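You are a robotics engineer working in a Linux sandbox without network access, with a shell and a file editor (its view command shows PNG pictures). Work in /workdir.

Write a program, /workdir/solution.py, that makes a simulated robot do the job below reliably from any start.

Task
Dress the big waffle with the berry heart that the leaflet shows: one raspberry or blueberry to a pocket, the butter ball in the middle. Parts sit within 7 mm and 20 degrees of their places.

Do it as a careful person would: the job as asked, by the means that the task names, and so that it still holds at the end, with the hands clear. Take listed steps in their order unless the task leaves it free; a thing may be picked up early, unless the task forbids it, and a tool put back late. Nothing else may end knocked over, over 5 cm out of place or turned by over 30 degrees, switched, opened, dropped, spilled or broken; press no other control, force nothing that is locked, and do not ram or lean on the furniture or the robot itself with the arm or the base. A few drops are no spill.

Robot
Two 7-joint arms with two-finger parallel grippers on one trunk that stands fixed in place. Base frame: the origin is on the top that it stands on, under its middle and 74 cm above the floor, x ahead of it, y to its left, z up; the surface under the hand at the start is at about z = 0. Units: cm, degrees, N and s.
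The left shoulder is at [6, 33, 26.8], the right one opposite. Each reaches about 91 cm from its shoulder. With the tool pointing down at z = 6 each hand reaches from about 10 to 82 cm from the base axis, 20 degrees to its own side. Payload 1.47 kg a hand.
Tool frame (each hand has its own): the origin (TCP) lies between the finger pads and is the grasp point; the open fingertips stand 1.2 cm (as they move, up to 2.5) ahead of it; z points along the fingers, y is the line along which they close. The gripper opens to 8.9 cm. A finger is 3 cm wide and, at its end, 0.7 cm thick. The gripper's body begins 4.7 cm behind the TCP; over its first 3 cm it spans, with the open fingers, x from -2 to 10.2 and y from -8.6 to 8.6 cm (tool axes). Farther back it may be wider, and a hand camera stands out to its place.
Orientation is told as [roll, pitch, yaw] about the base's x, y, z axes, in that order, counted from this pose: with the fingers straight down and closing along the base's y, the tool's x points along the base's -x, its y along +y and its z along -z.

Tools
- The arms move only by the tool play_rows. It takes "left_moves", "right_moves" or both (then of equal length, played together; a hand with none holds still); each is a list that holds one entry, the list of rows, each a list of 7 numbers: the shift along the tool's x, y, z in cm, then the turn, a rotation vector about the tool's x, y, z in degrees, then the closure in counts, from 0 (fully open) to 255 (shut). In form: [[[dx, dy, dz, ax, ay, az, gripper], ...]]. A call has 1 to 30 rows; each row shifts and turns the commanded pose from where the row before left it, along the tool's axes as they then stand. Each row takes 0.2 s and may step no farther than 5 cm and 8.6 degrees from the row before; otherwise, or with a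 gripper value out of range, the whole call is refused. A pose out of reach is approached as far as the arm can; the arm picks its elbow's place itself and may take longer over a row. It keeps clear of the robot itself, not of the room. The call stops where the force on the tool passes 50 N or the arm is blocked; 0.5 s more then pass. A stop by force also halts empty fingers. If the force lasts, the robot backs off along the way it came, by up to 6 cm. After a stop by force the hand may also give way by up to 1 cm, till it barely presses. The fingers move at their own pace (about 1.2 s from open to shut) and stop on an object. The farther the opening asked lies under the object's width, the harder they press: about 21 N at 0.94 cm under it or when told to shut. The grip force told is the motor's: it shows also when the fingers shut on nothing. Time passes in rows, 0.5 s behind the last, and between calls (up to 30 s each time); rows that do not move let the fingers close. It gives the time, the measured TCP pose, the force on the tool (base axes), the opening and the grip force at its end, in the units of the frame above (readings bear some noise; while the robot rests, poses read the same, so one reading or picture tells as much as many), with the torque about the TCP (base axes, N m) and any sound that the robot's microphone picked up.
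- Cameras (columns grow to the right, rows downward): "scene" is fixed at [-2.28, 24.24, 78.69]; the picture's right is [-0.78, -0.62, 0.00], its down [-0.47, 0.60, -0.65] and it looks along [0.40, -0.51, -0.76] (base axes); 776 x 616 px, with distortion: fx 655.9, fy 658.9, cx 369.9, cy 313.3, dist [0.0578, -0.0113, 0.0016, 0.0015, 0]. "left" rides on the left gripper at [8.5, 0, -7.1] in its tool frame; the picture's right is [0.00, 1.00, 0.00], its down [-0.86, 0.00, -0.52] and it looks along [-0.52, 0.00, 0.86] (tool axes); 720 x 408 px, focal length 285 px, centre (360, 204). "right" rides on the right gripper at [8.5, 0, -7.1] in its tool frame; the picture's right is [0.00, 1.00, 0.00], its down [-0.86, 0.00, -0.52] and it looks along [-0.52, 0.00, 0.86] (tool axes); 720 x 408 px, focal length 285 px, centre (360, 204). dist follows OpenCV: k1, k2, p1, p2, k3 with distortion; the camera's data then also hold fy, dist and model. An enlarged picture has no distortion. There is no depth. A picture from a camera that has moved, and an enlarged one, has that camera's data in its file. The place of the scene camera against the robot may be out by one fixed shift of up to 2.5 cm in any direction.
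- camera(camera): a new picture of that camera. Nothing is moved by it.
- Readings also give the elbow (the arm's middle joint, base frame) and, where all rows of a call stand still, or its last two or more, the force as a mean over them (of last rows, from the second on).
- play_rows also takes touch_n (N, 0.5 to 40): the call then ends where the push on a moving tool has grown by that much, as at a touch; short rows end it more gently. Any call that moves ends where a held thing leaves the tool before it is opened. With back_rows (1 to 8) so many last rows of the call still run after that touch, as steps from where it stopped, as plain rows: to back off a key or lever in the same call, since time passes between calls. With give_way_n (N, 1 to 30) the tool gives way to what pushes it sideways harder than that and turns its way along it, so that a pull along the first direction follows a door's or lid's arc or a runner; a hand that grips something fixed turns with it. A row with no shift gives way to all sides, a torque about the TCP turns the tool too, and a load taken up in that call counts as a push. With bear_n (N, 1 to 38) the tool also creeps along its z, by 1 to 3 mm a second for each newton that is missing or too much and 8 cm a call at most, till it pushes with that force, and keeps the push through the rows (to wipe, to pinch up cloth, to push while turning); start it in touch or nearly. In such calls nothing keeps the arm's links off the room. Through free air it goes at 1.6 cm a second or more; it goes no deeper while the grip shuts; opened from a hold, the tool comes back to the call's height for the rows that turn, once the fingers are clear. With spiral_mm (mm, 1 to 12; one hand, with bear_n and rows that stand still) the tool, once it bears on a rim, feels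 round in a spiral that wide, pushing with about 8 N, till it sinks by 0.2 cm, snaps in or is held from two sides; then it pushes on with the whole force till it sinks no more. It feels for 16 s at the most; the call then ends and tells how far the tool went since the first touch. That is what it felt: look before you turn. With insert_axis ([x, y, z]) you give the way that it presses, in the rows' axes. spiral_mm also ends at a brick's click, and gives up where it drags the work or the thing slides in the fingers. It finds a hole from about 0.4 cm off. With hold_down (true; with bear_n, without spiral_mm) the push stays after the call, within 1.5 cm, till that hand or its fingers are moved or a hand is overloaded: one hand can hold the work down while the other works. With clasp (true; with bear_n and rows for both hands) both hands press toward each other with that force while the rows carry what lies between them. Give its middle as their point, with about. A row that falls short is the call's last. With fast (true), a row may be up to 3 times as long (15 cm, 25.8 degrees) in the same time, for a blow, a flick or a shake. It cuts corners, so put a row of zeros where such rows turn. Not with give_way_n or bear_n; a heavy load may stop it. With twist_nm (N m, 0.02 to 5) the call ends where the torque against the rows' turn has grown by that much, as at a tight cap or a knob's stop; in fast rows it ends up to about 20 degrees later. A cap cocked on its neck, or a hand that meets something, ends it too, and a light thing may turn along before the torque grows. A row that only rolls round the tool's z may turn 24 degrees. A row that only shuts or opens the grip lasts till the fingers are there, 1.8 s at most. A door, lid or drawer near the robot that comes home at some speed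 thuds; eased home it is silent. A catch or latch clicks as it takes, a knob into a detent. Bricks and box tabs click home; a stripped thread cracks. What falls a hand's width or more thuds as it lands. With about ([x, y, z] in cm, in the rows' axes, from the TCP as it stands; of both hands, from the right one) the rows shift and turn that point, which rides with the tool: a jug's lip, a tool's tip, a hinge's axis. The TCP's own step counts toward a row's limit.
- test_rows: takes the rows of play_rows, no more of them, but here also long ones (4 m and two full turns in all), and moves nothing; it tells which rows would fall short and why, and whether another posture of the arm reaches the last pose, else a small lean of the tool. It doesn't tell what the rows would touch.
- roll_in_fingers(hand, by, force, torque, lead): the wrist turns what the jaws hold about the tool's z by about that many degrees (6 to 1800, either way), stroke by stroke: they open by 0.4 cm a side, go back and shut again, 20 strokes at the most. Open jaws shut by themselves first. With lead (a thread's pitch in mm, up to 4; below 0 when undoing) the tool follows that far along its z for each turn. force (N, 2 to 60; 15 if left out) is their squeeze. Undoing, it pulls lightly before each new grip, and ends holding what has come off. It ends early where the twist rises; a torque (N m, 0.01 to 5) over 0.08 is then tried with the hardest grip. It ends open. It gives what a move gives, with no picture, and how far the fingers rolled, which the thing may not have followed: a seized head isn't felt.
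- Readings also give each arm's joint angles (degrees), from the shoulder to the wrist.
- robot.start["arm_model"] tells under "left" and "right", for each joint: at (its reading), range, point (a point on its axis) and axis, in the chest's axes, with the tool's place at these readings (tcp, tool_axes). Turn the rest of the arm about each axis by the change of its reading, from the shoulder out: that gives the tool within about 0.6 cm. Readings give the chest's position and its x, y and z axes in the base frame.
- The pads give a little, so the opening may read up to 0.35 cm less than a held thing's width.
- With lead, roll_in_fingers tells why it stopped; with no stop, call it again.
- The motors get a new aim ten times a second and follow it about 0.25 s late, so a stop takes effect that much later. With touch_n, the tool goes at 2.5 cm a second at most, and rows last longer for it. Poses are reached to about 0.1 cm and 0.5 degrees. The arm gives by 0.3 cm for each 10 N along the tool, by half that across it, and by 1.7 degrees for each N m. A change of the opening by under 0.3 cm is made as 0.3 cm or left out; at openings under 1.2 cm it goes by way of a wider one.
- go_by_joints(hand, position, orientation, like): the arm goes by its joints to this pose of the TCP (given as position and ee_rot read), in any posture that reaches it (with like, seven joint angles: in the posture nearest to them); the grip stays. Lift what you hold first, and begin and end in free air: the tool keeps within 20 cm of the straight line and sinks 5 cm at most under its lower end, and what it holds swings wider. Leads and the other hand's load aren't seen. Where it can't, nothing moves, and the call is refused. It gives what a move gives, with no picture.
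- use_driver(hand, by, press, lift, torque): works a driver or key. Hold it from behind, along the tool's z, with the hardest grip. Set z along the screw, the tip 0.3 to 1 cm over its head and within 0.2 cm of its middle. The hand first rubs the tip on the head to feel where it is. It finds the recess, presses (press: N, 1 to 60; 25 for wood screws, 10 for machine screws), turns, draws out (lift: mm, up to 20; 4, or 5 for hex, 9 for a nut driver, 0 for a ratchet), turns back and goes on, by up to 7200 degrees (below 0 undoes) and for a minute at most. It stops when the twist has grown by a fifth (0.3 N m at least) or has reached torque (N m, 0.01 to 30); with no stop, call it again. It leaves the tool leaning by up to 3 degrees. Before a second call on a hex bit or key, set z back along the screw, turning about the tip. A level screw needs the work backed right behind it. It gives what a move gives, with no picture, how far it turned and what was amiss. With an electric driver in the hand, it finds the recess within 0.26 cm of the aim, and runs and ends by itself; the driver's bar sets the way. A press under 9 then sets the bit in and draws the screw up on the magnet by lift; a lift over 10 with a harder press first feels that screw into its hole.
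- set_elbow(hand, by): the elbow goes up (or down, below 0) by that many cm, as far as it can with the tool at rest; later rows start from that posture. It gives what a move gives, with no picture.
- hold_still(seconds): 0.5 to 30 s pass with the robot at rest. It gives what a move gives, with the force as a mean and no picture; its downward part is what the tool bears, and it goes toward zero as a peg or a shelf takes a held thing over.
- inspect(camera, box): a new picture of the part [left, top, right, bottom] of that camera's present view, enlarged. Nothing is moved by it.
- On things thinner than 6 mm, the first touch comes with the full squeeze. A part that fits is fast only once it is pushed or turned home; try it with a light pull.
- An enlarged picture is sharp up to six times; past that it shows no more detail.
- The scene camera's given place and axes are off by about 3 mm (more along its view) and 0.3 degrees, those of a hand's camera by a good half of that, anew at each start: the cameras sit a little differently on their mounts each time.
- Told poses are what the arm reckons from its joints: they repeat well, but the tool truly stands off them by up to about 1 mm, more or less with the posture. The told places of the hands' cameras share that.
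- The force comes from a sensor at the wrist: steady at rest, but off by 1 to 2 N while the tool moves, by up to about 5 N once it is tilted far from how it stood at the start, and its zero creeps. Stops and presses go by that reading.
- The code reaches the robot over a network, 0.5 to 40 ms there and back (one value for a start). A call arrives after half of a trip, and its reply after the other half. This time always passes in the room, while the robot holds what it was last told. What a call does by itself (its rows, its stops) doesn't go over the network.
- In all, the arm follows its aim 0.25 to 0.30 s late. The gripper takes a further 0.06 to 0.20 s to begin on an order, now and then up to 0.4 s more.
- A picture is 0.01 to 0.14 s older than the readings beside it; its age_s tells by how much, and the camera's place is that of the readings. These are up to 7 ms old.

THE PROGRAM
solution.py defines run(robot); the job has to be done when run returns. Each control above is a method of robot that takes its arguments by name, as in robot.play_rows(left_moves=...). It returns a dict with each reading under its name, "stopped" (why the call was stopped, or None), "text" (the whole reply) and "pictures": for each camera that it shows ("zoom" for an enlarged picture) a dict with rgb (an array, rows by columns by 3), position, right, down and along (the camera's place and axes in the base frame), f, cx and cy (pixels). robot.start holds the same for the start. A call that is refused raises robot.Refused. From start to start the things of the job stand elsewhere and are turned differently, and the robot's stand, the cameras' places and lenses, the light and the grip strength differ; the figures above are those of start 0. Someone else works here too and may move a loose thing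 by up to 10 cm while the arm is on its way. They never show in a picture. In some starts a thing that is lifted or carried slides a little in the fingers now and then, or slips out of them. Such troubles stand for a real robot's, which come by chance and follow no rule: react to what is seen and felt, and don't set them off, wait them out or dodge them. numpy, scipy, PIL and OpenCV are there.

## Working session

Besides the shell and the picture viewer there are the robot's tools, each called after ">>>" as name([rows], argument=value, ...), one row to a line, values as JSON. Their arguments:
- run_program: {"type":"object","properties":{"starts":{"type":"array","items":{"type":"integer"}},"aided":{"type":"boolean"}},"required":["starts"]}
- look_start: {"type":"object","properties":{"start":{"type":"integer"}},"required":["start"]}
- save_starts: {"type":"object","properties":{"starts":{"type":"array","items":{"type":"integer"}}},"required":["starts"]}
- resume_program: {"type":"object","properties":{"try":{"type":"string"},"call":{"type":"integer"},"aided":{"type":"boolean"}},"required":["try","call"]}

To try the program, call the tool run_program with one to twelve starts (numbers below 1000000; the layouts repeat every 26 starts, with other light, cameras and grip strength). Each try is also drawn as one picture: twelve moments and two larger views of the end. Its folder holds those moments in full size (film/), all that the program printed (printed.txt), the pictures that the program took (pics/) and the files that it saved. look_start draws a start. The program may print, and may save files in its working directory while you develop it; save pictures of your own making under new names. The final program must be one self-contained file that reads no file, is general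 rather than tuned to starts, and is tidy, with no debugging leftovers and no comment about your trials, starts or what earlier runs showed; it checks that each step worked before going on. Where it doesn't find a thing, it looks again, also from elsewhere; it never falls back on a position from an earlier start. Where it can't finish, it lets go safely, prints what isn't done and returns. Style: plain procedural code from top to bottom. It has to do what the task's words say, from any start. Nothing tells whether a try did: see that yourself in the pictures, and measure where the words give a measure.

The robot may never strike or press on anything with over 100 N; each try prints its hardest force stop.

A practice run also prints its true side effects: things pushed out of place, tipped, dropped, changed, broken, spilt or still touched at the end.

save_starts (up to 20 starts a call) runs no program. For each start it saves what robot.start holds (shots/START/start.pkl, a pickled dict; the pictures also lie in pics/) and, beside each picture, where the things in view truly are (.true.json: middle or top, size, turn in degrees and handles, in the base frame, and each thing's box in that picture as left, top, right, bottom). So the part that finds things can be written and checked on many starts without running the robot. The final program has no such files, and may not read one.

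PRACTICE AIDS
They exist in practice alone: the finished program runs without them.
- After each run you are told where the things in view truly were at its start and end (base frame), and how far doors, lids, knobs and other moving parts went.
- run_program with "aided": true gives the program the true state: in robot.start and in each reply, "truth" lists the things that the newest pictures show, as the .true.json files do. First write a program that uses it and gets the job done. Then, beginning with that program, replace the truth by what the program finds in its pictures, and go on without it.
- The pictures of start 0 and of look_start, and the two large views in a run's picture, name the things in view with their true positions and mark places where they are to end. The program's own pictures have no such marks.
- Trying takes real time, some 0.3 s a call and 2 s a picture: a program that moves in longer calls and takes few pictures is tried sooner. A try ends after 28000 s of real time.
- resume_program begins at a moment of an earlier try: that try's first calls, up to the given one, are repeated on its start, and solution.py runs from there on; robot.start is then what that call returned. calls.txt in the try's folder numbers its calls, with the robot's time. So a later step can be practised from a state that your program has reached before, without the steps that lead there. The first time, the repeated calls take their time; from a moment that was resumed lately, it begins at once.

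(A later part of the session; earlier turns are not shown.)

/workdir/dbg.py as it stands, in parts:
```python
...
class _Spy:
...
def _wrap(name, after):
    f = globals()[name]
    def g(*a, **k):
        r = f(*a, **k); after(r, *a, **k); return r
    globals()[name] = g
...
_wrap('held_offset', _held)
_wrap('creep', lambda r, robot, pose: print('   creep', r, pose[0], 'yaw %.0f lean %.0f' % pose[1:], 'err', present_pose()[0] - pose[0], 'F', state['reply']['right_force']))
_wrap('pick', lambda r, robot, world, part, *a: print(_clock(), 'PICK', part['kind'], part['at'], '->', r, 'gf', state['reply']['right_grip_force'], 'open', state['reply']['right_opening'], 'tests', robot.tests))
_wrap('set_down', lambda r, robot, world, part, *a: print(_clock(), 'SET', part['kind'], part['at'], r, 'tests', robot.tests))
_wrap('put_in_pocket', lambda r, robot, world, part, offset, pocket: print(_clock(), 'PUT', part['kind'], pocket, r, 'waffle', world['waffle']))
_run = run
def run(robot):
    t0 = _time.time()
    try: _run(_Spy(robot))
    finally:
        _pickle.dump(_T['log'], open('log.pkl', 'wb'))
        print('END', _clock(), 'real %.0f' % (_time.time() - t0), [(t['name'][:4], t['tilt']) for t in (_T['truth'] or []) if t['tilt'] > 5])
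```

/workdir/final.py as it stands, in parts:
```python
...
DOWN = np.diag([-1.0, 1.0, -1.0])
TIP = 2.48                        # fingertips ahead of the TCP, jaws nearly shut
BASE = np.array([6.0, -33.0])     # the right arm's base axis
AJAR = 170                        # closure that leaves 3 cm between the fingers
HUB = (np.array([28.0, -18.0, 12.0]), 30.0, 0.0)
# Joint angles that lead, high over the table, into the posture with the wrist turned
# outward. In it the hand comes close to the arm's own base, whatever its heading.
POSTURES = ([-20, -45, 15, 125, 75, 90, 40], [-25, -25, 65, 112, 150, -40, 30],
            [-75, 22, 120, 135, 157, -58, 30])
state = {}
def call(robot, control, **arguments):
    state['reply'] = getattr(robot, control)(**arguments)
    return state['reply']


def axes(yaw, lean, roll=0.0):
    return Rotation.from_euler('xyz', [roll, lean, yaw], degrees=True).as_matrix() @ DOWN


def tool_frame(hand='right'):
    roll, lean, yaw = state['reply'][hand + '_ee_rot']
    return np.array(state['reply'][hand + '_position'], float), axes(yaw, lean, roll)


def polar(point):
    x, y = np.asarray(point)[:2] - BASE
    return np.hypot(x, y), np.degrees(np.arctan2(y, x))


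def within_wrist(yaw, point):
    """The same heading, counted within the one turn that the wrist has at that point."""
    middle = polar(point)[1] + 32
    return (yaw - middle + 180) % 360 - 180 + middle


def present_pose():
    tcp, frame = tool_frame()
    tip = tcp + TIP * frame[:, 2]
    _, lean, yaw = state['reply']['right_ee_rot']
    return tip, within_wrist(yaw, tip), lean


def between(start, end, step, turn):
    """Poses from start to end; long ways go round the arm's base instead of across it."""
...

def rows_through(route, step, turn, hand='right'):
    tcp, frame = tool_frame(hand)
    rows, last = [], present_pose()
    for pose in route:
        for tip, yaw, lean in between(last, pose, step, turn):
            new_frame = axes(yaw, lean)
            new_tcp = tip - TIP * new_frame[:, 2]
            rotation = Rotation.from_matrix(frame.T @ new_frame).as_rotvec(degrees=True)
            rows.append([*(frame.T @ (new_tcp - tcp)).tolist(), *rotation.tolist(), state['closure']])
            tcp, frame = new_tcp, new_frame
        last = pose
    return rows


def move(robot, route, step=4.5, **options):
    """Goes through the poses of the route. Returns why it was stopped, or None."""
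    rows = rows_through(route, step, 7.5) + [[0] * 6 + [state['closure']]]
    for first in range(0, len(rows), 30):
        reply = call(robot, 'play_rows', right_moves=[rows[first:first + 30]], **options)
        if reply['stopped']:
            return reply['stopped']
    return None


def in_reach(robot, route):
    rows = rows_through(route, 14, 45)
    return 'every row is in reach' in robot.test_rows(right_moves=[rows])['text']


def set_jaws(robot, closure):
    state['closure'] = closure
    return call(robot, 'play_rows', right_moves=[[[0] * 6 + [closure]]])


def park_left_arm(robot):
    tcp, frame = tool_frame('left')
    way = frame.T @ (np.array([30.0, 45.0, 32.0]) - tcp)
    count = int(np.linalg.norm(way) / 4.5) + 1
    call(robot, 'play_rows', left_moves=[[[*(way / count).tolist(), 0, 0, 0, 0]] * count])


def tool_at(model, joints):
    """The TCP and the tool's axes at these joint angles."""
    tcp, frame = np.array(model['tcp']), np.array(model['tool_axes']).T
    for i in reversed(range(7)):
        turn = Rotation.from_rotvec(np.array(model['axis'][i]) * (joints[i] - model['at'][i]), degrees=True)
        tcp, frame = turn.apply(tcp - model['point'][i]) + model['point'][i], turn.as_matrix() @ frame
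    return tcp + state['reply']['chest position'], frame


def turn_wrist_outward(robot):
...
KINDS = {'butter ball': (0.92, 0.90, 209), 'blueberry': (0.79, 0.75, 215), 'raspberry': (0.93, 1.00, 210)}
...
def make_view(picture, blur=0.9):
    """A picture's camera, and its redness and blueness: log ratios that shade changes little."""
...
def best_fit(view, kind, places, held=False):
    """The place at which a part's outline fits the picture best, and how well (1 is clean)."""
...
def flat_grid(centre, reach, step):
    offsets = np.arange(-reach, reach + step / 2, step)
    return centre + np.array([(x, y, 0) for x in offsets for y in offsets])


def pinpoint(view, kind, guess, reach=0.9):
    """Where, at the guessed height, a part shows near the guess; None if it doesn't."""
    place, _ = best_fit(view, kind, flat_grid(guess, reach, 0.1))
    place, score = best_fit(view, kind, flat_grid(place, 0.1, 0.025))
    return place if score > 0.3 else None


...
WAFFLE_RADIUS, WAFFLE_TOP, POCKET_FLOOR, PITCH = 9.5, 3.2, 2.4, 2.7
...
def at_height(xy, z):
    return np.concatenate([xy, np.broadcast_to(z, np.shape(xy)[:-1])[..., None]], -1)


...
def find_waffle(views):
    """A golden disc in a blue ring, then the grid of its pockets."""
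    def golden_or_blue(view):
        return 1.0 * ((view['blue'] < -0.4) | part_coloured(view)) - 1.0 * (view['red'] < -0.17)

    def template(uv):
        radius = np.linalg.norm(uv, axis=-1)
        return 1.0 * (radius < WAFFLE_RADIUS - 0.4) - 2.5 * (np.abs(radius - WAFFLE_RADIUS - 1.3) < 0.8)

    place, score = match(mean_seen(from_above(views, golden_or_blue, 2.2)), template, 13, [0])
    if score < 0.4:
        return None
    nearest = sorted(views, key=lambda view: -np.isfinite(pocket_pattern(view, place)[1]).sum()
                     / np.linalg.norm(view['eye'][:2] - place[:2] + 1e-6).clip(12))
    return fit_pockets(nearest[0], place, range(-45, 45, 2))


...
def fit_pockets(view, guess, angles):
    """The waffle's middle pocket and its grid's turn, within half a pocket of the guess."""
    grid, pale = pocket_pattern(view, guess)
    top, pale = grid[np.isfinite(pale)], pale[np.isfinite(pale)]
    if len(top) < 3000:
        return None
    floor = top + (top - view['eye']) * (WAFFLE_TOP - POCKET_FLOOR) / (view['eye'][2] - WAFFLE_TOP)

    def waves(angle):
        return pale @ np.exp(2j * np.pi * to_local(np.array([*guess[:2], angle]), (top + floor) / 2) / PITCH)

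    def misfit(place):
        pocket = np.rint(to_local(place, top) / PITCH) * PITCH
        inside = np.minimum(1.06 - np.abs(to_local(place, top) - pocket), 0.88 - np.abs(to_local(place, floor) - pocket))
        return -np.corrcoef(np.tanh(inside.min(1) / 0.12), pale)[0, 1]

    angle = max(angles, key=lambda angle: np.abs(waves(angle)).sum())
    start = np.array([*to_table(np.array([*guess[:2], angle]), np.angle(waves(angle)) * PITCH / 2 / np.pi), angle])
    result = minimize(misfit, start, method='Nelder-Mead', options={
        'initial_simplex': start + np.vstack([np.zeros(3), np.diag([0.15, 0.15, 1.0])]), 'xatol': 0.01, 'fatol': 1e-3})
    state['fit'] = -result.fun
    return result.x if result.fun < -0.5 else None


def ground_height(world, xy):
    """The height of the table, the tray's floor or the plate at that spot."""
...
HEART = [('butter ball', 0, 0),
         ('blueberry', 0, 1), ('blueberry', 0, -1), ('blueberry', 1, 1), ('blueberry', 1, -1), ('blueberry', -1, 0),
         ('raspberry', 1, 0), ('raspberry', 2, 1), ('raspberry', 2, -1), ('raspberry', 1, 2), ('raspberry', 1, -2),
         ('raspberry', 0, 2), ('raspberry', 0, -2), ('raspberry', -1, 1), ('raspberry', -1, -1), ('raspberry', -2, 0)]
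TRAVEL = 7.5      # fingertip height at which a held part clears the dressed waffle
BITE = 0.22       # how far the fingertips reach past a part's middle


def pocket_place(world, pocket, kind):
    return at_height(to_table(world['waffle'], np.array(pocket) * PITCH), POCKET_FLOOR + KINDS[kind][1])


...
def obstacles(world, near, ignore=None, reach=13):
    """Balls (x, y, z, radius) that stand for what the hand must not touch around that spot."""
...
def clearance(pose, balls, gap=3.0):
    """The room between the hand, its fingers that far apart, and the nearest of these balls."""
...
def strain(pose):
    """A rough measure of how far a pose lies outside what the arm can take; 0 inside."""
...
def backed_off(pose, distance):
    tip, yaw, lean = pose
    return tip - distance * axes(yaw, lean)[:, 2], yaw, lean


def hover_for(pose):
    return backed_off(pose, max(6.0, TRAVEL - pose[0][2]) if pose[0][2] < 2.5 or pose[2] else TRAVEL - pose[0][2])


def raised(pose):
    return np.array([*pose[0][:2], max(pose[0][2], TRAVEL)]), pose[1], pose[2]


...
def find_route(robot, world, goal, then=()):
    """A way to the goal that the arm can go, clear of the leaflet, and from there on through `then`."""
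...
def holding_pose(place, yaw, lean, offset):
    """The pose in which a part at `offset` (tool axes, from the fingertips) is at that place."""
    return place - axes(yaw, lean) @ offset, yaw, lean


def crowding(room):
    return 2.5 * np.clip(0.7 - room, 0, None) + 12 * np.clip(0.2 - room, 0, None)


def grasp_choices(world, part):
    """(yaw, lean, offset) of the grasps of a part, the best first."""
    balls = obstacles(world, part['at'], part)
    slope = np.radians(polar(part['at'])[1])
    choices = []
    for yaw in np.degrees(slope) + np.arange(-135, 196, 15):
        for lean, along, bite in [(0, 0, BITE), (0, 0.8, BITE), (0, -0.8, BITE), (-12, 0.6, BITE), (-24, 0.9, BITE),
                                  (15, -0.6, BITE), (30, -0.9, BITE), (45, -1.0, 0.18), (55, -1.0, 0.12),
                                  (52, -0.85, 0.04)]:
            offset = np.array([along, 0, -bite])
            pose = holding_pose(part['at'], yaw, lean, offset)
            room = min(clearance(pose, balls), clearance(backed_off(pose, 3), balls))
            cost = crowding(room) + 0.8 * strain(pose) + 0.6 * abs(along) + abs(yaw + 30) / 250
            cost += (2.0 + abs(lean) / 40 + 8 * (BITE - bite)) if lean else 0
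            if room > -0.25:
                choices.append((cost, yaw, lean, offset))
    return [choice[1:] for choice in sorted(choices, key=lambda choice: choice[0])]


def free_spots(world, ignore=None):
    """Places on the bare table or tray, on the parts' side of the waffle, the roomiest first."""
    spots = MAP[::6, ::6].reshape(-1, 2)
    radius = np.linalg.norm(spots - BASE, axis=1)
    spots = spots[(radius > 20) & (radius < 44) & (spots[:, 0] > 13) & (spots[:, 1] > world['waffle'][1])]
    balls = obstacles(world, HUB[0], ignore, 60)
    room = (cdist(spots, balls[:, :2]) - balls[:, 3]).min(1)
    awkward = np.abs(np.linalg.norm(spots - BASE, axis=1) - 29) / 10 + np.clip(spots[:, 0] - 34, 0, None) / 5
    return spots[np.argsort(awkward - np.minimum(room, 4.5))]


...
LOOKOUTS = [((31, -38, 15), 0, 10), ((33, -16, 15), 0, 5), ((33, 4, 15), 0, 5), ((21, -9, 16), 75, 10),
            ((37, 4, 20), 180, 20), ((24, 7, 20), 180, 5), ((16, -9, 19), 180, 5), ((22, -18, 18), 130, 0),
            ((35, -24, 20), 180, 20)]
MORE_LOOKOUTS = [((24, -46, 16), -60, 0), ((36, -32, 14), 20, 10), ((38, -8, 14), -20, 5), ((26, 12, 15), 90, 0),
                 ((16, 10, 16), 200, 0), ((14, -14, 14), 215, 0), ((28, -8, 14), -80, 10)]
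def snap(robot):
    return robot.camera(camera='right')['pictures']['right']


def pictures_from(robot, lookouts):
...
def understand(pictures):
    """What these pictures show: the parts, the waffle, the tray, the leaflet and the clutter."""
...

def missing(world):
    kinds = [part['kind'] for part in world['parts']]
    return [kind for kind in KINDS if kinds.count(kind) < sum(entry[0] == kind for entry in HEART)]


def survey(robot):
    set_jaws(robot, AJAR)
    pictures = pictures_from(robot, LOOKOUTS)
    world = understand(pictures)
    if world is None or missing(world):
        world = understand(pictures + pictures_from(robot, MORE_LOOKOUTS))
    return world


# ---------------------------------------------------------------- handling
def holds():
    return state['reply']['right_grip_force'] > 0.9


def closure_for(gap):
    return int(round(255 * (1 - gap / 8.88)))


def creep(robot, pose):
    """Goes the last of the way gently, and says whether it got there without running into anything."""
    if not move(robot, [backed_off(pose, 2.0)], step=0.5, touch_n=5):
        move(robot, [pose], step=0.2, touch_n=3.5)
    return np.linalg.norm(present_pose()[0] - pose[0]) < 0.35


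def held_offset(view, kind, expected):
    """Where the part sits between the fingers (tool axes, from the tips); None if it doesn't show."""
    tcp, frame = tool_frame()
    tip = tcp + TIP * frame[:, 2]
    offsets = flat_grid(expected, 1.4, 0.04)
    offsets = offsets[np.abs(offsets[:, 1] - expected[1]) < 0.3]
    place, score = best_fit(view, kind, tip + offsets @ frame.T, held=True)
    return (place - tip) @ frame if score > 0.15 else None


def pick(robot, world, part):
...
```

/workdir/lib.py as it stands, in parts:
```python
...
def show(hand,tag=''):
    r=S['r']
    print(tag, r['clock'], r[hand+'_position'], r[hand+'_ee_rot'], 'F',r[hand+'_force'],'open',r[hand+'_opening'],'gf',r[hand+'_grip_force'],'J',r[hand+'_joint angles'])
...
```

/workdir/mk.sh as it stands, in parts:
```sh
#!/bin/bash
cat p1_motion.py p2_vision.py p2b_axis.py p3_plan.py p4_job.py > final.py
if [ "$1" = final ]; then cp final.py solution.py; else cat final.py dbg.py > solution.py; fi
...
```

```bash
cd /workdir && python3 - <<'E'
import re
s=open('p1_motion.py').read()
a=s.index('def rows_through'); b=s.index('def move(')
s=s[:a]+'''def rows_for(hand, poses, closure):
    tcp, frame = tool_frame(hand)
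    rows = []
    for tip, yaw, lean in poses:
        new_frame = axes(yaw, lean)
        new_tcp = tip - TIP * new_frame[:, 2]
        rotation = Rotation.from_matrix(frame.T @ new_frame).as_rotvec(degrees=True)
        rows.append([*(frame.T @ (new_tcp - tcp)).tolist(), *rotation.tolist(), closure])
        tcp, frame = new_tcp, new_frame
    return rows


def rows_through(route, step, turn):
    legs = zip([present_pose(), *route], route)
    return rows_for('right', [pose for a, b in legs for pose in between(a, b, step, turn)], state['closure'])


'''+s[b:]
a=s.index('def park_left_arm'); b=s.index('def tool_at')
s=s[:a]+'''def park_left_arm(robot):
    """Swings the left arm aside, stretched out so that its elbow stays in front."""
    tcp, frame = tool_frame('left')
    start, yaw = tcp + TIP * frame[:, 2], state['reply']['left_ee_rot'][2]
    above = np.array([np.clip(start[0], 42, 46), start[1] + 3, 34])
    tips = [*np.linspace(start, above, 6)[1:], *np.linspace(above, PARKED, 13)[1:]]
    poses = [(tip, heading, 0.0) for tip, heading in zip(tips, np.linspace(yaw, yaw + 50, len(tips)))]
    call(robot, 'play_rows', left_moves=[rows_for('left', poses, 0)])


'''+s[b:]
s=s.replace("HUB = (np.array([28.0, -18.0, 12.0]), 30.0, 0.0)\n","HUB = (np.array([28.0, -18.0, 12.0]), 30.0, 0.0)\nPARKED = np.array([46.0, 42.0, 35.0])\nUP = np.array([0.0, 0.0, 1.0])\n")
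open('p1_motion.py','w').write(s)

s=open('p2_vision.py').read()
s=s.replace("    state['fit'] = -result.fun\n","").replace("    if score < 0.4:\n        return None\n    nearest","    if score < 0.2:\n        return None\n    nearest")
open('p2_vision.py','w').write(s)

s=open('p3_plan.py').read()
a=s.index('def grasp_choices'); b=s.index('def free_spots')
s=s[:a]+'''def tilt_of(axis):
    return np.degrees(np.arccos(np.clip(axis[2], -1, 1)))


def righting_lean(axis):
    """The hand's lean that best stands up a part held with this axis (tool axes), and the tilt left."""
    lean = np.clip(np.degrees(np.arctan2(axis[0], -axis[2])), -33, 55)
    return lean, tilt_of(axes(0, lean) @ axis)


def grasp_choices(world, part):
    """(yaw, lean, offset) of the grasps of a part, the best first."""
    balls = obstacles(world, part['at'], part, 26)
    fallen = tilt_of(part['axis']) > UPRIGHT
    first = np.degrees(np.arctan2(part['axis'][1], part['axis'][0])) if fallen else polar(part['at'])[1]
    choices = []
    for yaw in within_wrist(first + np.arange(0, 360, 15), part['at']):
        for lean, along, bite in GRASPS:
            offset = np.array([along, 0, -bite])
            if 'pocket' in part:
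                offset[2] = min(-0.02, WAFFLE_TOP + 0.04 - part['at'][2])
            pose = holding_pose(part['at'], yaw, lean, offset)
            room = min(clearance(pose, balls), clearance(backed_off(pose, 3), balls))
            cost = crowding(room) + 0.8 * strain(pose) + 0.6 * abs(along) + abs(yaw + 30) / 250
            cost += (2.0 + abs(lean) / 40 + 8 * (BITE - bite)) if lean else 0
            if fallen:
                cost += righting_lean(part['axis'] @ axes(yaw, lean))[1] / 7
            if room > -0.25 and not (lean and 'pocket' in part):
                choices.append((cost, yaw, lean, offset))
    return [choice[1:] for choice in sorted(choices, key=lambda choice: choice[0])]


'''+s[b:]
s=s.replace('''BITE = 0.22       # how far the fingertips reach past a part's middle
''','''BITE = 0.22       # how far the fingertips reach past a part's middle
UPRIGHT = 14      # the tilt up to which a part counts as standing
# lean, the part's place across the fingers' width, bite
GRASPS = [(0, 0, BITE), (0, 0.8, BITE), (0, -0.8, BITE), (-12, 0.6, BITE), (-24, 0.9, BITE), (15, -0.6, BITE),
          (30, -0.9, BITE), (45, -1.0, 0.18), (55, -1.0, 0.12), (52, -0.85, 0.04)]
''')
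open('p3_plan.py','w').write(s)

s=open('p4_job.py').read()
a=s.index('def missing(')
s=s[:a]+'''def missing(world):
    kinds = [part['kind'] for part in world['parts']]
    return [kind for kind in KINDS if kinds.count(kind) < sum(entry[0] == kind for entry in HEART)]


def survey(robot, before):
    """Looks over the whole table. Parts that are still where they were keep what was known of them."""
    held = [state['held']] if holds() else []
    if not held:
        set_jaws(robot, AJAR)
    pictures = []
    for lookouts in (LOOKOUTS, MORE_LOOKOUTS):
        pictures += pictures_from(robot, lookouts)
        world = understand(pictures)
        if world is not None:
            world['parts'] += held if holds() else []
            if not missing(world):
                break
    for part in world['parts'] if world else []:
        same = [old for old in before['parts'] if old['kind'] == part['kind'] and 'axis' in old
                and np.linalg.norm(old['at'] - part['at']) < 0.4] if before else [{'axis': UP}]
        if same:
            part['axis'] = same[0]['axis']
    return world


# ---------------------------------------------------------------- handling
def holds():
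    return 'held' in state and state['reply']['right_grip_force'] > 0.7


def closure_for(gap):
    return int(round(255 * (1 - gap / 8.88)))


def creep(robot, pose):
    """Goes the last of the way gently. Returns by how much it fell short."""
    if not move(robot, [backed_off(pose, 2.0)], step=0.5, touch_n=5):
        move(robot, [pose], step=0.2, touch_n=3.5)
    return np.linalg.norm(present_pose()[0] - pose[0])


def held_offset(view, kind, expected):
    """Where the part sits between the fingers (tool axes, from the tips); None if it doesn't show."""
    tcp, frame = tool_frame()
    tip = tcp + TIP * frame[:, 2]
    offsets = flat_grid(expected, 1.4, 0.04)
    offsets = offsets[np.abs(offsets[:, 1] - expected[1]) < 0.3]
    place, score = best_fit(view, kind, tip + offsets @ frame.T, held=True)
    return (place - tip) @ frame * [1, 0, 1] if score > 0.15 else None


def pick(robot, world, part):
    """Picks the part up, noting in it how it sits in the fingers. Says whether that worked."""
    tries = 0
    for yaw, lean, offset in grasp_choices(world, part)[:150]:
        grasp = holding_pose(part['at'], yaw, lean, offset)
        route = tries < 3 and find_route(robot, world, hover_for(grasp), [grasp])
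        if not route:
            continue
        tries += 1
        state['closure'] = AJAR
        if move(robot, route):
            return False
        place = pinpoint(make_view(snap(robot)), part['kind'], part['at'])
        if place is None:
            return False
        part['at'] = place
        grasp = holding_pose(place, yaw, lean, offset)
        if not in_reach(robot, [grasp]):
            continue
        if creep(robot, grasp) < 0.3:
            set_jaws(robot, KINDS[part['kind']][2])
            tcp, frame = tool_frame()
            state['held'] = part
            part.update(offset=((place - tcp) @ frame - [0, 0, TIP]) * [1, 0, 1], axis_held=part['axis'] @ frame)
            if holds():
                del part['axis']
                part.pop('pocket', None)
                move(robot, [backed_off(grasp, 1.5), hover_for(grasp)], step=1.5)
                return holds()
            set_jaws(robot, AJAR)
        move(robot, [backed_off(grasp, 2.5), hover_for(grasp)], step=1.5)
    return False


def let_go(robot, pose):
    set_jaws(robot, closure_for(state['reply']['right_opening'] + 0.5))
    del state['held']
    move(robot, [backed_off(pose, 1.6)], step=0.5)
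    move(robot, [hover_for(pose)])


def lowering_pose(place, kind, yaw, lean, offset):
    """The pose that has the held part just over that place, and the fingers' corners off the ground."""
    tip, yaw, lean = holding_pose(place + [0, 0, 0.1], yaw, lean, offset)
    lowest = place[2] - KINDS[kind][1] + 0.12 + 1.5 * abs(np.sin(np.radians(lean)))
    return np.array([*tip[:2], max(tip[2], lowest)]), yaw, lean


def set_down(robot, world, part):
    """Stands the held part on a free spot, as upright as the hand can lean for it."""
    kind = part['kind']
    lean, tilt = righting_lean(part['axis_held'])
    for xy in free_spots(world, part)[:90:3]:
        place = at_height(xy, ground_height(world, xy) + KINDS[kind][1])
        balls = obstacles(world, place, part, 26)
        poses = [lowering_pose(place, kind, yaw, lean, part['offset']) for yaw in polar(xy)[1] + np.arange(-120, 181, 20)]
        poses = [pose for pose in poses if clearance(pose, balls) > 0.5]

        def cost(pose):
            outward = (axes(*pose[1:]) @ part['axis_held'])[:2] @ (xy - BASE) / polar(xy)[0]
            return strain(pose) + abs(pose[1] - present_pose()[1]) / 90 - 8 * outward * (tilt > 25)

        for pose in sorted(poses, key=cost)[:4]:
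            route = find_route(robot, world, hover_for(pose), [pose])
            if route:
                if move(robot, route) or not holds():
                    return False
                if creep(robot, pose) > 0.6 or not holds():
                    move(robot, [hover_for(pose)], step=1.5)
                    return False
                let_go(robot, pose)
                found = pinpoint(make_view(snap(robot)), kind, place, 2.0)
                if found is not None:
                    part['at'] = found
                return found is not None
    return False


def seating_pose(world, pocket, kind, yaw, offset):
    tip, yaw, lean = holding_pose(pocket_place(world, pocket, kind), yaw, 0.0, offset)
    return np.array([*tip[:2], max(tip[2] + 0.1, WAFFLE_TOP + 0.18)]), yaw, lean


def put_in_pocket(robot, world, part, pocket):
    kind = part['kind']
    balls = obstacles(world, pocket_place(world, pocket, kind), part)
    balls = balls[balls[:, 2] > WAFFLE_TOP - 0.3]
    poses = [seating_pose(world, pocket, kind, world['waffle'][2] + turn, part['offset']) for turn in (0, -90, 90, 180)]
    held_yaw = present_pose()[1]
    for pose in sorted(poses, key=lambda pose: crowding(clearance(pose, balls, 2.3)) + abs(pose[1] - held_yaw) / 2000):
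        route = find_route(robot, world, hover_for(pose), [pose])
        if route:
            break
    else:
        return set_down(robot, world, part)
    if move(robot, route) or not holds():
        return False
    view = make_view(snap(robot))
    waffle, offset = find_waffle([view]), held_offset(view, kind, part['offset'])
    if waffle is None or np.linalg.norm(waffle[:2] - world['waffle'][:2]) > 0.6:
        return False
    world['waffle'] = waffle
    pose = seating_pose(world, pocket, kind, pose[1], part['offset'] if offset is None else offset)
    if creep(robot, pose) > 0.5 or not holds():
        move(robot, [hover_for(pose)], step=1.5)
        return False
    let_go(robot, pose)
    place = pinpoint(make_view(snap(robot)), kind, pocket_place(world, pocket, kind), 0.5)
    if place is not None:
        part.update(at=place, pocket=pocket, axis=UP)
    return place is not None


def in_heart(part):
    return (part['kind'], *part.get('pocket', ())) in HEART


def next_step(robot, world):
    """Brings one part nearer to its place. Says whether all went as planned."""
    filled = [part['pocket'] for part in world['parts'] if in_heart(part)]
    empty = [entry for entry in HEART if entry[1:] not in filled]
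    if not holds():
        loose = [part for part in world['parts'] if not in_heart(part)]
        strays = [part for part in loose if np.linalg.norm(part['at'][:2] - world['waffle'][:2]) < WAFFLE_RADIUS]
        loose = strays or [part for part in loose if part['kind'] == empty[0][0]]
        if not loose:
            return False
        part = min(loose, key=lambda part: np.linalg.norm(part['at'] - HUB[0]))
        part.setdefault('axis', UP)
        if not pick(robot, world, part):
            return False
    part = state['held']
    pockets = [entry[1:] for entry in empty if entry[0] == part['kind']]
    if pockets and tilt_of(DOWN @ part['axis_held']) < UPRIGHT / 2:
        return put_in_pocket(robot, world, part, pockets[0])
    return set_down(robot, world, part)


def run(robot):
    state.clear()
    state.update(reply=robot.start, closure=AJAR, mount=np.zeros(6))
    park_left_arm(robot)
    turn_wrist_outward(robot)
    world = survey(robot, None)
    setbacks = 0
    while setbacks < 8 and sum(map(in_heart, world['parts'])) < len(HEART):
        if not next_step(robot, world):
            setbacks += 1
            world = survey(robot, world) or world
    move(robot, [raised(present_pose()), HUB])
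    move(robot, [(at_height(world['waffle'][:2] + [-3, 0], 12), 0, 0)])
    snap(robot)
'''
open('p4_job.py','w').write(s)

s=open('dbg.py').read()
s=s.replace("""print('   creep', r, pose[0]""","""print('   creep', '%.2f' % r, 'SHORT ' + state['reply']['text'][:300] if r > 0.3 else '', pose[0]""")
s=s.replace("""_wrap('put_in_pocket', lambda r, robot, world, part, offset, pocket:""","""_wrap('put_in_pocket', lambda r, robot, world, part, pocket:""")
s=s.replace("""'->', r, 'gf', state['reply']['right_grip_force'], 'open', state['reply']['right_opening'], 'tests'""","""'->', r, part.get('offset'), 'gf', state['reply']['right_grip_force'], 'open', state['reply']['right_opening'], 'tests'""")
s=s.replace("""    try: _run(_Spy(robot))
    finally:
""","""    import io, contextlib, traceback
    buf = io.StringIO()
    try:
        with contextlib.redirect_stdout(buf):
            try: _run(_Spy(robot))
            except Exception: traceback.print_exc(file=buf); print('CRASH')
    finally:
        open('log.txt', 'w').write(buf.getvalue())
        out = buf.getvalue()
        print({k: out.count(k) for k in ('STOPPED', 'SHORT', 'False', 'WORLD', 'SET ', 'CRASH')})
""")
open('dbg.py','w').write(s)
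E
./mk.sh; grep -n "def hover_for" -A3 p3_plan.py; python3 -c "
import final as F, numpy as np
for L in (-20,0,30,50): print(L, F.righting_lean(F.UP@F.axes(40,L)))
a=np.array([np.cos(.7),np.sin(.7),0]); print(F.righting_lean(a@F.axes(np.degrees(.7),55)))"
```

```text
989 solution.py
85:def hover_for(pose):
86-    return backed_off(pose, max(6.0, TRAVEL - pose[0][2]) if pose[0][2] < 2.5 or pose[2] else TRAVEL - pose[0][2])
87-
88-
-20 (np.float64(-20.0), np.float64(0.0))
0 (np.float64(0.0), np.float64(0.0))
30 (np.float64(29.999999999999996), np.float64(0.0))
50 (np.float64(50.00000000000001), np.float64(0.0))
(np.float64(-33.0), np.float64(1.9999999999999472))
```

>>> run_program(starts=[120,115], aided=true)

```text
start 120: the program ran to its end; ended at 656 s after 464 calls; force stops 0; side effects: heart blueberry broken; picture: runs/018_start120/film.png
truly, at the start (base frame, cm): raspberry middle [11.2, 1.2, 1.0], turned 84.0 degrees; raspberry middle [50.3, 8.5, 1.4], turned 112.0 degrees; raspberry middle [50.2, -11.1, 1.0], turned 173.0 degrees; blueberry middle [51.1, 2.2, 1.2], turned -127.0 degrees; raspberry middle [30.4, -4.3, 1.0], turned -115.0 degrees; blueberry middle [46.6, 6.1, 1.2], turned 146.0 degrees; raspberry middle [44.5, 2.4, 1.4], turned -176.0 degrees; raspberry middle [17.4, 10.7, 1.0], turned -64.0 degrees; blueberry middle [25.0, 11.8, 1.2], turned -106.0 degrees; butter ball middle [52.0, -3.1, 0.9], turned 85.0 degrees; blueberry middle [46.8, -5.1, 0.8], turned 57.0 degrees; raspberry middle [37.0, -3.7, 1.0], turned -132.0 degrees; raspberry middle [14.2, -10.8, 1.0], turned 107.0 degrees; blueberry middle [26.1, 7.6, 1.2], turned 106.0 degrees; raspberry middle [41.9, -2.9, 1.0], turned 65.0 degrees; raspberry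 middle [42.5, 8.8, 1.4], turned 8.0 degrees
truly, at the end (base frame, cm): raspberry middle [11.2, 1.2, 1.0], turned 84.0 degrees; raspberry middle [50.3, 8.5, 1.4], turned 112.0 degrees; raspberry middle [50.2, -11.1, 1.0], turned 173.0 degrees; blueberry middle [51.1, 2.2, 1.2], turned -127.0 degrees; raspberry middle [30.4, -4.3, 1.0], turned -115.0 degrees; blueberry middle [46.6, 6.1, 1.2], turned 146.0 degrees; raspberry middle [44.5, 2.4, 1.4], turned -176.0 degrees; raspberry middle [17.4, 10.7, 1.0], turned -64.0 degrees; blueberry middle [24.8, 8.5, 1.2], turned -112.0 degrees; butter ball middle [35.8, -21.1, 3.3], turned 80.0 degrees; blueberry middle [35.8, -18.2, 3.2], turned -10.0 degrees; raspberry middle [37.0, -3.7, 1.0], turned -132.0 degrees; raspberry middle [14.2, -10.8, 1.0], turned 107.0 degrees; blueberry middle [35.8, -23.7, 3.2], turned 46.0 degrees; raspberry middle [41.9, -2.9, 1.0], turned 65.0 degrees; raspberry middle [42.5, 8.8, 1.4], turned 8.0 degrees
{'STOPPED': 1, 'SHORT': 0, 'False': 8, 'WORLD': 10, 'SET ': 0, 'CRASH': 0}
END t=656 real 691 []

start 115: the program ran to its end; ended at 413 s after 1370 calls; force stops 0; side effects: none; picture: runs/018_start115/film.png
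truly, at the start (base frame, cm): raspberry middle [25.5, -6.1, 1.4], turned -11.0 degrees; raspberry middle [39.1, -6.4, 1.4], turned -116.0 degrees; raspberry middle [40.3, -2.7, 1.4], turned -2.0 degrees; blueberry middle [26.6, -1.5, 1.2], turned 93.0 degrees; raspberry middle [13.2, -3.1, 1.0], turned 128.0 degrees; blueberry middle [44.9, -2.7, 1.2], turned -54.0 degrees; raspberry middle [14.7, -24.1, 1.0], turned 4.0 degrees; raspberry middle [9.2, -20.4, 1.0], turned -98.0 degrees; blueberry middle [36.6, -21.2, 0.8], turned 80.0 degrees; butter ball middle [40.4, -12.7, 1.3], turned -100.0 degrees; blueberry middle [14.9, -30.8, 0.8], turned 30.0 degrees; raspberry middle [19.8, -3.0, 1.4], turned 39.0 degrees; raspberry middle [0.4, -16.2, 1.0], turned -41.0 degrees; blueberry middle [29.4, -17.9, 0.8], turned -1.0 degrees; raspberry middle [46.5, -25.7, 1.0], turned 26.0 degrees; raspberry middle [40.7, -18.9, 1.0], turned -89.0 degrees
truly, at the end (base frame, cm): raspberry middle [25.5, -6.1, 1.4], turned -11.0 degrees; raspberry middle [39.1, -6.4, 1.4], turned -116.0 degrees; raspberry middle [40.3, -2.7, 1.4], turned -2.0 degrees; blueberry middle [33.4, -33.3, 3.2], turned -179.0 degrees; raspberry middle [13.2, -3.1, 1.0], turned 128.0 degrees; blueberry middle [44.9, -2.7, 1.2], turned -54.0 degrees; raspberry middle [14.7, -24.1, 1.0], turned 4.0 degrees; raspberry middle [9.2, -20.4, 1.0], turned -98.0 degrees; blueberry middle [30.7, -38.9, 3.3], turned 10.0 degrees; butter ball middle [30.8, -36.0, 3.3], turned -98.0 degrees; blueberry middle [14.9, -30.8, 0.8], turned 30.0 degrees; raspberry middle [19.8, -3.0, 1.4], turned 39.0 degrees; raspberry middle [0.4, -16.2, 1.0], turned -41.0 degrees; blueberry middle [30.8, -33.3, 3.2], turned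 101.0 degrees; raspberry middle [46.5, -25.7, 1.0], turned 26.0 degrees; raspberry middle [40.7, -18.9, 1.0], turned -89.0 degrees
{'STOPPED': 0, 'SHORT': 0, 'False': 8, 'WORLD': 10, 'SET ': 0, 'CRASH': 0}
END t=413 real 1092 [('blue', 49)]
```

```bash
cd /workdir; cut -c1-230 runs/018_start120/log.txt | head -70
```

```text
t=42 WORLD 9 pics 16 parts 0 seated; waffle [ 35.74 -21.14   0.06] tray [37.8  7.8 -0.5] leaflet [55.  -8.2  0. ] mount [-0.12 -0.02  0.38  0.05 -0.1   0.1 ] clutter 1551
t=42 WORLD 9 pics 16 parts 0 seated; waffle [ 35.74 -21.14   0.06] tray [37.8  7.8 -0.5] leaflet [55.  -8.2  0. ] mount [-0.12 -0.02  0.38  0.05 -0.1   0.1 ] clutter 1551
   pinpoint butter ball [51.96 -3.25  0.9 ] -> [52.01 -3.23  0.9 ] TRUE [52.0, -3.1, 0.9] d=[-0.01  0.13  0.  ] tilt=0
   creep 0.07  [51.21 -3.27  0.68] yaw 3 lean 0 err [ 0.04 -0.06 -0.01] F [-0.1, -0.2, 0.1]
t=60 PICK butter ball [52.01 -3.23  0.9 ] -> True [-0.76  0.   -0.23] gf 3.4 open 1.8 tests 3
   held [-0.76  0.   -0.23] -> [-0.76 -0.   -0.23] TRUE [-0.71  0.01 -0.28] tilt 0 gf 3.6 open 1.8
   creep 0.07  [ 35.06 -21.14   3.38] yaw 0 lean 0 err [-0.01  0.04  0.06] F [-0.3, 0.0, 0.1]
   pinpoint butter ball [ 35.82 -21.14   3.3 ] -> [ 35.82 -21.24   3.3 ] TRUE [35.8, -21.1, 3.3] d=[-0.02  0.14  0.  ] tilt=0
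t=71 PUT butter ball (0, 0) True waffle [ 35.82 -21.14   0.2 ]
   pinpoint blueberry [46.72 -5.26  0.75] -> [46.77 -5.24  0.75] TRUE [46.8, -5.1, 0.8] d=[0.03 0.14 0.05] tilt=0
   creep 0.09  [46.77 -5.24  0.53] yaw -26 lean 0 err [ 0.06 -0.03  0.05] F [-0.2, -0.6, 0.1]
t=82 PICK blueberry [46.77 -5.24  0.75] -> True [-0.03 -0.   -0.17] gf 4.8 open 1.55 tests 8
   held [-0.03 -0.   -0.17] -> [-0.19  0.   -0.17] TRUE [ 0.07  0.04 -0.26] tilt 1 gf 4.6 open 1.55
   creep 0.10  [ 35.77 -18.25   3.38] yaw -90 lean 0 err [0.02 0.05 0.08] F [-0.3, 0.2, 0.0]
   pinpoint blueberry [ 35.77 -18.45   3.15] -> [ 35.72 -18.45   3.15] TRUE [35.8, -18.2, 3.2] d=[0.08 0.25 0.05] tilt=0
t=94 PUT blueberry (0, 1) True waffle [ 35.79 -21.15   0.27]
   pinpoint blueberry [26.03  7.42  1.15] -> [26.03  7.44  1.15] TRUE [26.1, 7.6, 1.2] d=[0.07 0.16 0.05] tilt=0
   creep 0.09  [26.03  7.44  0.93] yaw -26 lean 0 err [0.09 0.02 0.02] F [-0.1, -0.1, 0.2]
t=106 PICK blueberry [26.03  7.44  1.15] -> True [ 0.08 -0.   -0.19] gf 4.1 open 1.55 tests 13
   held [ 0.08 -0.   -0.19] -> [-0.12 -0.   -0.19] TRUE [ 0.09 -0.   -0.17] tilt 0 gf 3.2 open 1.55
   creep 0.11  [ 35.78 -23.72   3.38] yaw -90 lean 0 err [ 0.   -0.03  0.11] F [-0.2, 0.0, 0.3]
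   pinpoint blueberry [ 35.78 -23.84   3.15] -> [ 35.65 -23.86   3.15] TRUE [35.8, -23.7, 3.2] d=[0.15 0.16 0.05] tilt=0
t=118 PUT blueberry (0, -1) True waffle [ 35.77 -21.14   0.12]
   pinpoint blueberry [24.91 11.66  1.15] -> [24.94 11.61  1.15] TRUE [25.0, 11.8, 1.2] d=[0.06 0.19 0.05] tilt=0
   creep 0.08  [25.73 11.5   0.93] yaw -8 lean 0 err [-0.06 -0.04 -0.03] F [0.2, -0.1, 0.2]
   STOPPED t=129.4 stopped in row 4 (right hand): the held thing left the tool; the commanded pose is now the measured one [25.69, 11.55, 7.15] [-0.1, 0.0, -0.2] 1.55 1.0
t=129 PICK blueberry [24.94 11.61  1.15] -> True [ 0.73  0.   -0.25] gf 1.0 open 1.55 tests 18
t=132 PUT blueberry (1, 1) False waffle [ 35.77 -21.14   0.12]
t=156 WORLD 9 pics 16 parts 3 seated; waffle [ 35.73 -21.14   0.07] tray [37.8  7.8  0.5] leaflet [55.2 -7.8  0. ] mount [-0.12 -0.02  0.38  0.05 -0.1   0.1 ] clutter 1554
   pinpoint blueberry [24.99 11.59  1.15] -> [24.94 11.34  1.15] TRUE [25.1, 11.6, 1.2] d=[0.16 0.26 0.05] tilt=0
   creep 0.08  [25.74 11.23  0.93] yaw -8 lean 0 err [-0.07  0.04  0.02] F [0.3, 0.0, -0.1]
   pinpoint blueberry [24.94 11.34  1.15] -> [25.07 11.37  1.15] TRUE [25.1, 11.4, 1.2] d=[0.03 0.03 0.05] tilt=0
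   creep 0.04  [25.81 11.06  0.93] yaw -23 lean 0 err [ 0.01 -0.02  0.03] F [-0.2, 0.1, -0.1]
   pinpoint blueberry [25.07 11.37  1.15] -> [25.09 11.37  1.15] TRUE [25.1, 11.4, 1.2] d=[0.01 0.03 0.05] tilt=0
   creep 0.09  [25.09 11.37  0.93] yaw -8 lean 0 err [ 0.03 -0.06 -0.06] F [-0.3, -0.1, 0.1]
t=197 PICK blueberry [25.09 11.37  1.15] -> False [ 0.02  0.   -0.29] gf 0.0 open 2.95 tests 29
t=222 WORLD 9 pics 16 parts 3 seated; waffle [ 35.74 -21.15   0.09] tray [37.6  7.8 -0.5] leaflet [55. -8.  0.] mount [-0.12 -0.02  0.38  0.05 -0.1   0.1 ] clutter 1561
   pinpoint blueberry [25.01 11.22  1.15] -> [24.96 11.07  1.15] TRUE [25.1, 11.4, 1.2] d=[0.14 0.33 0.05] tilt=0
   creep 0.11  [25.69 10.75  0.93] yaw -23 lean 0 err [-0.01 -0.02  0.11] F [-0.1, -0.2, 0.1]
   pinpoint blueberry [24.96 11.07  1.15] -> [24.93 11.07  1.15] TRUE [24.9, 11.1, 1.2] d=[-0.03  0.03  0.05] tilt=0
   creep 0.12  [25.72 10.95  0.93] yaw -8 lean 0 err [-0.04  0.04  0.1 ] F [-0.1, 0.1, 0.1]
   pinpoint blueberry [24.93 11.07  1.15] -> [24.83 10.79  1.15] TRUE [24.9, 11.1, 1.2] d=[0.07 0.31 0.05] tilt=0
   creep 0.11  [24.83 10.79  0.93] yaw -8 lean 0 err [ 0.1  -0.05  0.01] F [-0.2, 0.0, 0.0]
t=264 PICK blueberry [24.83 10.79  1.15] -> False [ 0.11  0.   -0.2 ] gf 0.1 open 2.95 tests 38
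t=289 WORLD 9 pics 16 parts 3 seated; waffle [ 35.75 -21.15   0.09] tray [37.8  7.8 -0.5] leaflet [55. -8.  0.] mount [-0.12 -0.02  0.38  0.05 -0.1   0.1 ] clutter 1555
   pinpoint blueberry [24.83 10.78  1.15] -> [24.81 10.53  1.15] TRUE [24.9, 10.8, 1.2] d=[0.09 0.27 0.05] tilt=0
   creep 0.07  [25.6  10.42  0.93] yaw -8 lean 0 err [ 0.02 -0.   -0.07] F [-0.1, 0.0, 0.1]
   pinpoint blueberry [24.81 10.53  1.15] -> [24.81 10.31  1.15] TRUE [24.9, 10.6, 1.2] d=[0.09 0.29 0.05] tilt=0
   creep 0.06  [25.6  10.4   0.93] yaw 7 lean 0 err [-0.02  0.04  0.05] F [0.0, 0.1, 0.2]
   pinpoint blueberry [24.81 10.31  1.15] -> [24.83 10.08  1.15] TRUE [25.0, 10.4, 1.2] d=[0.17 0.32 0.05] tilt=0
   creep 0.05  [25.57  9.77  0.93] yaw -23 lean 0 err [-0.01  0.01  0.05] F [-0.2, -0.1, 0.0]
t=331 PICK blueberry [24.83 10.08  1.15] -> False [ 0.79 -0.   -0.16] gf 0.2 open 2.95 tests 47
t=355 WORLD 9 pics 16 parts 3 seated; waffle [ 35.77 -21.15   0.01] tray [37.8  7.8 -0.5] leaflet [55.2 -8.4  0. ] mount [-0.12 -0.02  0.38  0.05 -0.1   0.1 ] clutter 1593
   pinpoint blueberry [24.77 10.07  1.15] -> [24.74  9.85  1.15] TRUE [24.8, 10.1, 1.2] d=[0.06 0.25 0.05] tilt=0
   creep 0.09  [25.53  9.73  0.93] yaw -9 lean 0 err [-0.01  0.05  0.07] F [-0.4, 0.1, 0.0]
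   pinpoint blueberry [24.74  9.85  1.15] -> [24.72  9.67  1.15] TRUE [24.8, 10.0, 1.2] d=[0.08 0.33 0.05] tilt=0
   creep 0.09  [25.51  9.76  0.93] yaw 6 lean 0 err [-0.05 -0.03  0.07] F [-0.4, -0.1, 0.0]
   pinpoint blueberry [24.72  9.67  1.15] -> [24.72  9.37  1.15] TRUE [24.9, 9.7, 1.2] d=[0.18 0.33 0.05] tilt=0
   creep 0.04  [25.51  9.25  0.93] yaw 171 lean 0 err [0.03 0.02 0.02] F [-0.2, 0.0, 0.1]
t=401 PICK blueberry [24.72  9.37  1.15] -> False [-0.81  0.   -0.2 ] gf 0.0 open 2.95 tests 56
t=428 WORLD 9 pics 16 parts 3 seated; waffle [ 35.75 -21.14   0.09] tray [37.8  7.8 -0.5] leaflet [55.2 -8.2  0. ] mount [-0.12 -0.02  0.38  0.05 -0.1   0.1 ] clutter 1552
   pinpoint blueberry [24.75  9.46  1.15] -> [24.75  9.21  1.15] TRUE [24.8, 9.5, 1.2] d=[0.05 0.29 0.05] tilt=0
   creep 0.07  [25.54  9.08  0.93] yaw -9 lean 0 err [ 0.03 -0.06  0.  ] F [-0.5, 0.1, 0.0]
   pinpoint blueberry [24.75  9.21  1.15] -> [24.77  9.23  1.15] TRUE [24.8, 9.2, 1.2] d=[ 0.03 -0.03  0.05] tilt=0
   creep 0.08  [25.57  9.32  0.93] yaw 6 lean 0 err [0.06 0.   0.05] F [-0.1, 0.3, -0.5]
   pinpoint blueberry [24.77  9.23  1.15] -> [24.65  9.18  1.15] TRUE [24.8, 9.2, 1.2] d=[0.15 0.02 0.05] tilt=0
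   creep 0.08  [25.44  9.06  0.93] yaw 171 lean 0 err [-0.06 -0.04 -0.02] F [-0.4, 0.0, -0.2]
t=474 PICK blueberry [24.65  9.18  1.15] -> False [-0.79 -0.   -0.27] gf 0.1 open 2.95 tests 65
t=501 WORLD 9 pics 16 parts 3 seated; waffle [ 35.75 -21.15   0.02] tray [37.8  7.8 -0.5] leaflet [55. -8.  0.] mount [-0.12 -0.02  0.38  0.05 -0.1   0.1 ] clutter 1512
   pinpoint blueberry [24.68  9.14  1.15] -> [24.63  8.94  1.15] TRUE [24.8, 9.2, 1.2] d=[0.17 0.26 0.05] tilt=0
```

```bash
cd /workdir && cut -c1-230 runs/018_start115/log.txt | head -50
```

```text
t=39 WORLD 9 pics 16 parts 0 seated; waffle [ 30.75 -36.11   0.21] tray [32.8 -7.2  0.5] leaflet [ 50. -23.   0.] mount [-0.16 -0.2   0.38 -0.12  0.02 -0.09] clutter 1355
t=39 WORLD 9 pics 16 parts 0 seated; waffle [ 30.75 -36.11   0.21] tray [32.8 -7.2  0.5] leaflet [ 50. -23.   0.] mount [-0.16 -0.2   0.38 -0.12  0.02 -0.09] clutter 1355
   pinpoint butter ball [ 40.29 -12.82   1.3 ] -> [ 40.27 -12.77   1.3 ] TRUE [40.4, -12.7, 1.3] d=[0.13 0.07 0.  ] tilt=0
   creep 0.04  [ 40.26 -11.97   1.08] yaw 90 lean 0 err [-0.02  0.02 -0.03] F [-0.2, 0.2, 0.0]
t=55 PICK butter ball [ 40.27 -12.77   1.3 ] -> True [ 0.84 -0.   -0.14] gf 4.3 open 1.81 tests 3
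   held [ 0.84 -0.   -0.14] -> [ 0.88  0.   -0.14] TRUE [ 0.79 -0.01 -0.14] tilt 1 gf 4.5 open 1.81
   creep 0.08  [ 30.73 -35.15   3.38] yaw 90 lean 0 err [ 0.07 -0.03  0.02] F [0.0, 0.0, -0.1]
   pinpoint butter ball [ 30.74 -36.03   3.3 ] -> [ 30.69 -36.03   3.3 ] TRUE [30.8, -36.0, 3.3] d=[0.11 0.03 0.  ] tilt=0
t=66 PUT butter ball (0, 0) True waffle [ 30.74 -36.03   0.45]
   pinpoint blueberry [ 29.29 -18.02   0.75] -> [ 29.29 -18.05   0.75] TRUE [29.4, -17.9, 0.8] d=[0.11 0.15 0.05] tilt=0
   creep 0.10  [ 29.29 -18.05   0.53] yaw -12 lean 0 err [0.07 0.04 0.05] F [-0.2, -0.1, -0.2]
t=79 PICK blueberry [ 29.29 -18.05   0.75] -> True [ 0.07 -0.   -0.16] gf 5.3 open 1.55 tests 8
   held [ 0.07 -0.   -0.16] -> [-0.01  0.   -0.16] TRUE [-0.04  0.02 -0.17] tilt 1 gf 5.6 open 1.55
   creep 0.07  [ 30.73 -33.31   3.38] yaw 90 lean 0 err [ 0.04  0.06 -0.01] F [-0.3, 0.2, 0.0]
   pinpoint blueberry [ 30.73 -33.3    3.15] -> [ 30.65 -33.32   3.15] TRUE [30.8, -33.3, 3.2] d=[0.15 0.02 0.05] tilt=0
t=91 PUT blueberry (0, 1) True waffle [ 30.75 -36.     0.44]
   pinpoint blueberry [ 36.45 -21.27   0.75] -> [ 36.45 -21.29   0.75] TRUE [36.6, -21.2, 0.8] d=[0.15 0.09 0.05] tilt=0
   creep 0.05  [ 36.45 -21.29   0.53] yaw -24 lean 0 err [ 0.   -0.05  0.01] F [-0.3, 0.3, 0.0]
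t=105 PICK blueberry [ 36.45 -21.29   0.75] -> True [ 0.03  0.   -0.21] gf 5.4 open 1.51 tests 13
   held [ 0.03  0.   -0.21] -> [-0.57 -0.   -0.21] TRUE [ 0.01 -0.01 -0.2 ] tilt 0 gf 4.5 open 1.51
   creep 0.05  [ 30.74 -38.29   3.38] yaw -90 lean 0 err [0.01 0.04 0.01] F [-0.5, -0.5, 0.3]
   pinpoint blueberry [ 30.75 -38.86   3.15] -> [ 30.52 -39.39   3.15] TRUE [30.7, -38.9, 3.3] d=[0.18 0.49 0.15] tilt=49
t=116 PUT blueberry (0, -1) True waffle [ 30.73 -36.16   0.32]
   pinpoint blueberry [26.48 -1.6   1.15] -> [26.48 -1.55  1.15] TRUE [26.6, -1.5, 1.2] d=[0.12 0.05 0.05] tilt=0
   creep 0.04  [26.44 -2.35  0.93] yaw 87 lean 0 err [0.01 0.04 0.  ] F [-0.3, 0.4, -0.1]
t=131 PICK blueberry [26.48 -1.55  1.15] -> True [-0.76 -0.   -0.22] gf 3.9 open 1.55 tests 18
   held [-0.76 -0.   -0.22] -> [-0.88  0.   -0.22] TRUE [-0.88  0.02 -0.26] tilt 0 gf 5.9 open 1.51
   creep 0.06  [ 34.22 -33.34   3.38] yaw 180 lean 0 err [0.04 0.03 0.03] F [-0.2, 0.2, -0.2]
   pinpoint blueberry [ 33.33 -33.35   3.15] -> [ 33.41 -33.47   3.15] TRUE [33.4, -33.3, 3.2] d=[-0.01  0.17  0.05] tilt=0
t=144 PUT blueberry (1, 1) True waffle [ 30.65 -36.07   0.41]
t=144 PICK blueberry [ 14.8  -30.93   0.75] -> False None gf 0.1 open 1.99 tests 159
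t=175 WORLD 9 pics 16 parts 4 seated; waffle [ 30.72 -36.1    0.22] tray [32.8 -7.2  0.5] leaflet [ 50. -23.   0.] mount [-0.16 -0.2   0.38 -0.12  0.02 -0.09] clutter 1395
t=175 PICK blueberry [ 14.82 -30.94   0.75] -> False None gf 0.0 open 3.0 tests 298
t=207 WORLD 9 pics 16 parts 4 seated; waffle [ 30.73 -36.09   0.24] tray [32.8 -7.2  0.5] leaflet [ 49.8 -23.2   0. ] mount [-0.16 -0.2   0.38 -0.12  0.02 -0.09] clutter 1375
t=207 PICK blueberry [ 14.82 -30.93   0.75] -> False None gf 0.1 open 3.0 tests 437
t=240 WORLD 9 pics 16 parts 4 seated; waffle [ 30.75 -36.12   0.21] tray [32.8 -7.2  0.5] leaflet [ 49.8 -23.2   0. ] mount [-0.16 -0.2   0.38 -0.12  0.02 -0.09] clutter 1357
t=240 PICK blueberry [ 14.83 -30.89   0.75] -> False None gf 0.0 open 3.0 tests 576
t=272 WORLD 9 pics 16 parts 4 seated; waffle [ 30.75 -36.11   0.21] tray [32.8 -7.2  0.5] leaflet [ 50.  -23.2   0. ] mount [-0.16 -0.2   0.38 -0.12  0.02 -0.09] clutter 1369
t=272 PICK blueberry [ 14.81 -30.93   0.75] -> False None gf 0.0 open 3.0 tests 715
t=305 WORLD 9 pics 16 parts 4 seated; waffle [ 30.76 -36.08   0.22] tray [32.8 -7.2  0.5] leaflet [ 50. -23.   0.] mount [-0.16 -0.2   0.38 -0.12  0.02 -0.09] clutter 1402
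t=305 PICK blueberry [ 14.82 -30.93   0.75] -> False None gf 0.1 open 3.0 tests 854
t=338 WORLD 9 pics 16 parts 4 seated; waffle [ 30.72 -36.08   0.22] tray [32.8 -7.2  0.5] leaflet [ 49.8 -23.2   0. ] mount [-0.16 -0.2   0.38 -0.12  0.02 -0.09] clutter 1426
t=338 PICK blueberry [ 14.78 -30.96   0.75] -> False None gf 0.0 open 3.0 tests 993
t=370 WORLD 9 pics 16 parts 4 seated; waffle [ 30.72 -36.11   0.17] tray [32.8 -7.2  0.5] leaflet [ 49.8 -23.    0. ] mount [-0.16 -0.2   0.38 -0.12  0.02 -0.09] clutter 1387
t=370 PICK blueberry [ 14.84 -30.87   0.75] -> False None gf 0.1 open 3.0 tests 1132
t=403 WORLD 9 pics 16 parts 4 seated; waffle [ 30.74 -36.14   0.26] tray [32.8 -7.2  0.5] leaflet [ 49.8 -23.2   0. ] mount [-0.16 -0.2   0.38 -0.12  0.02 -0.09] clutter 1398
```

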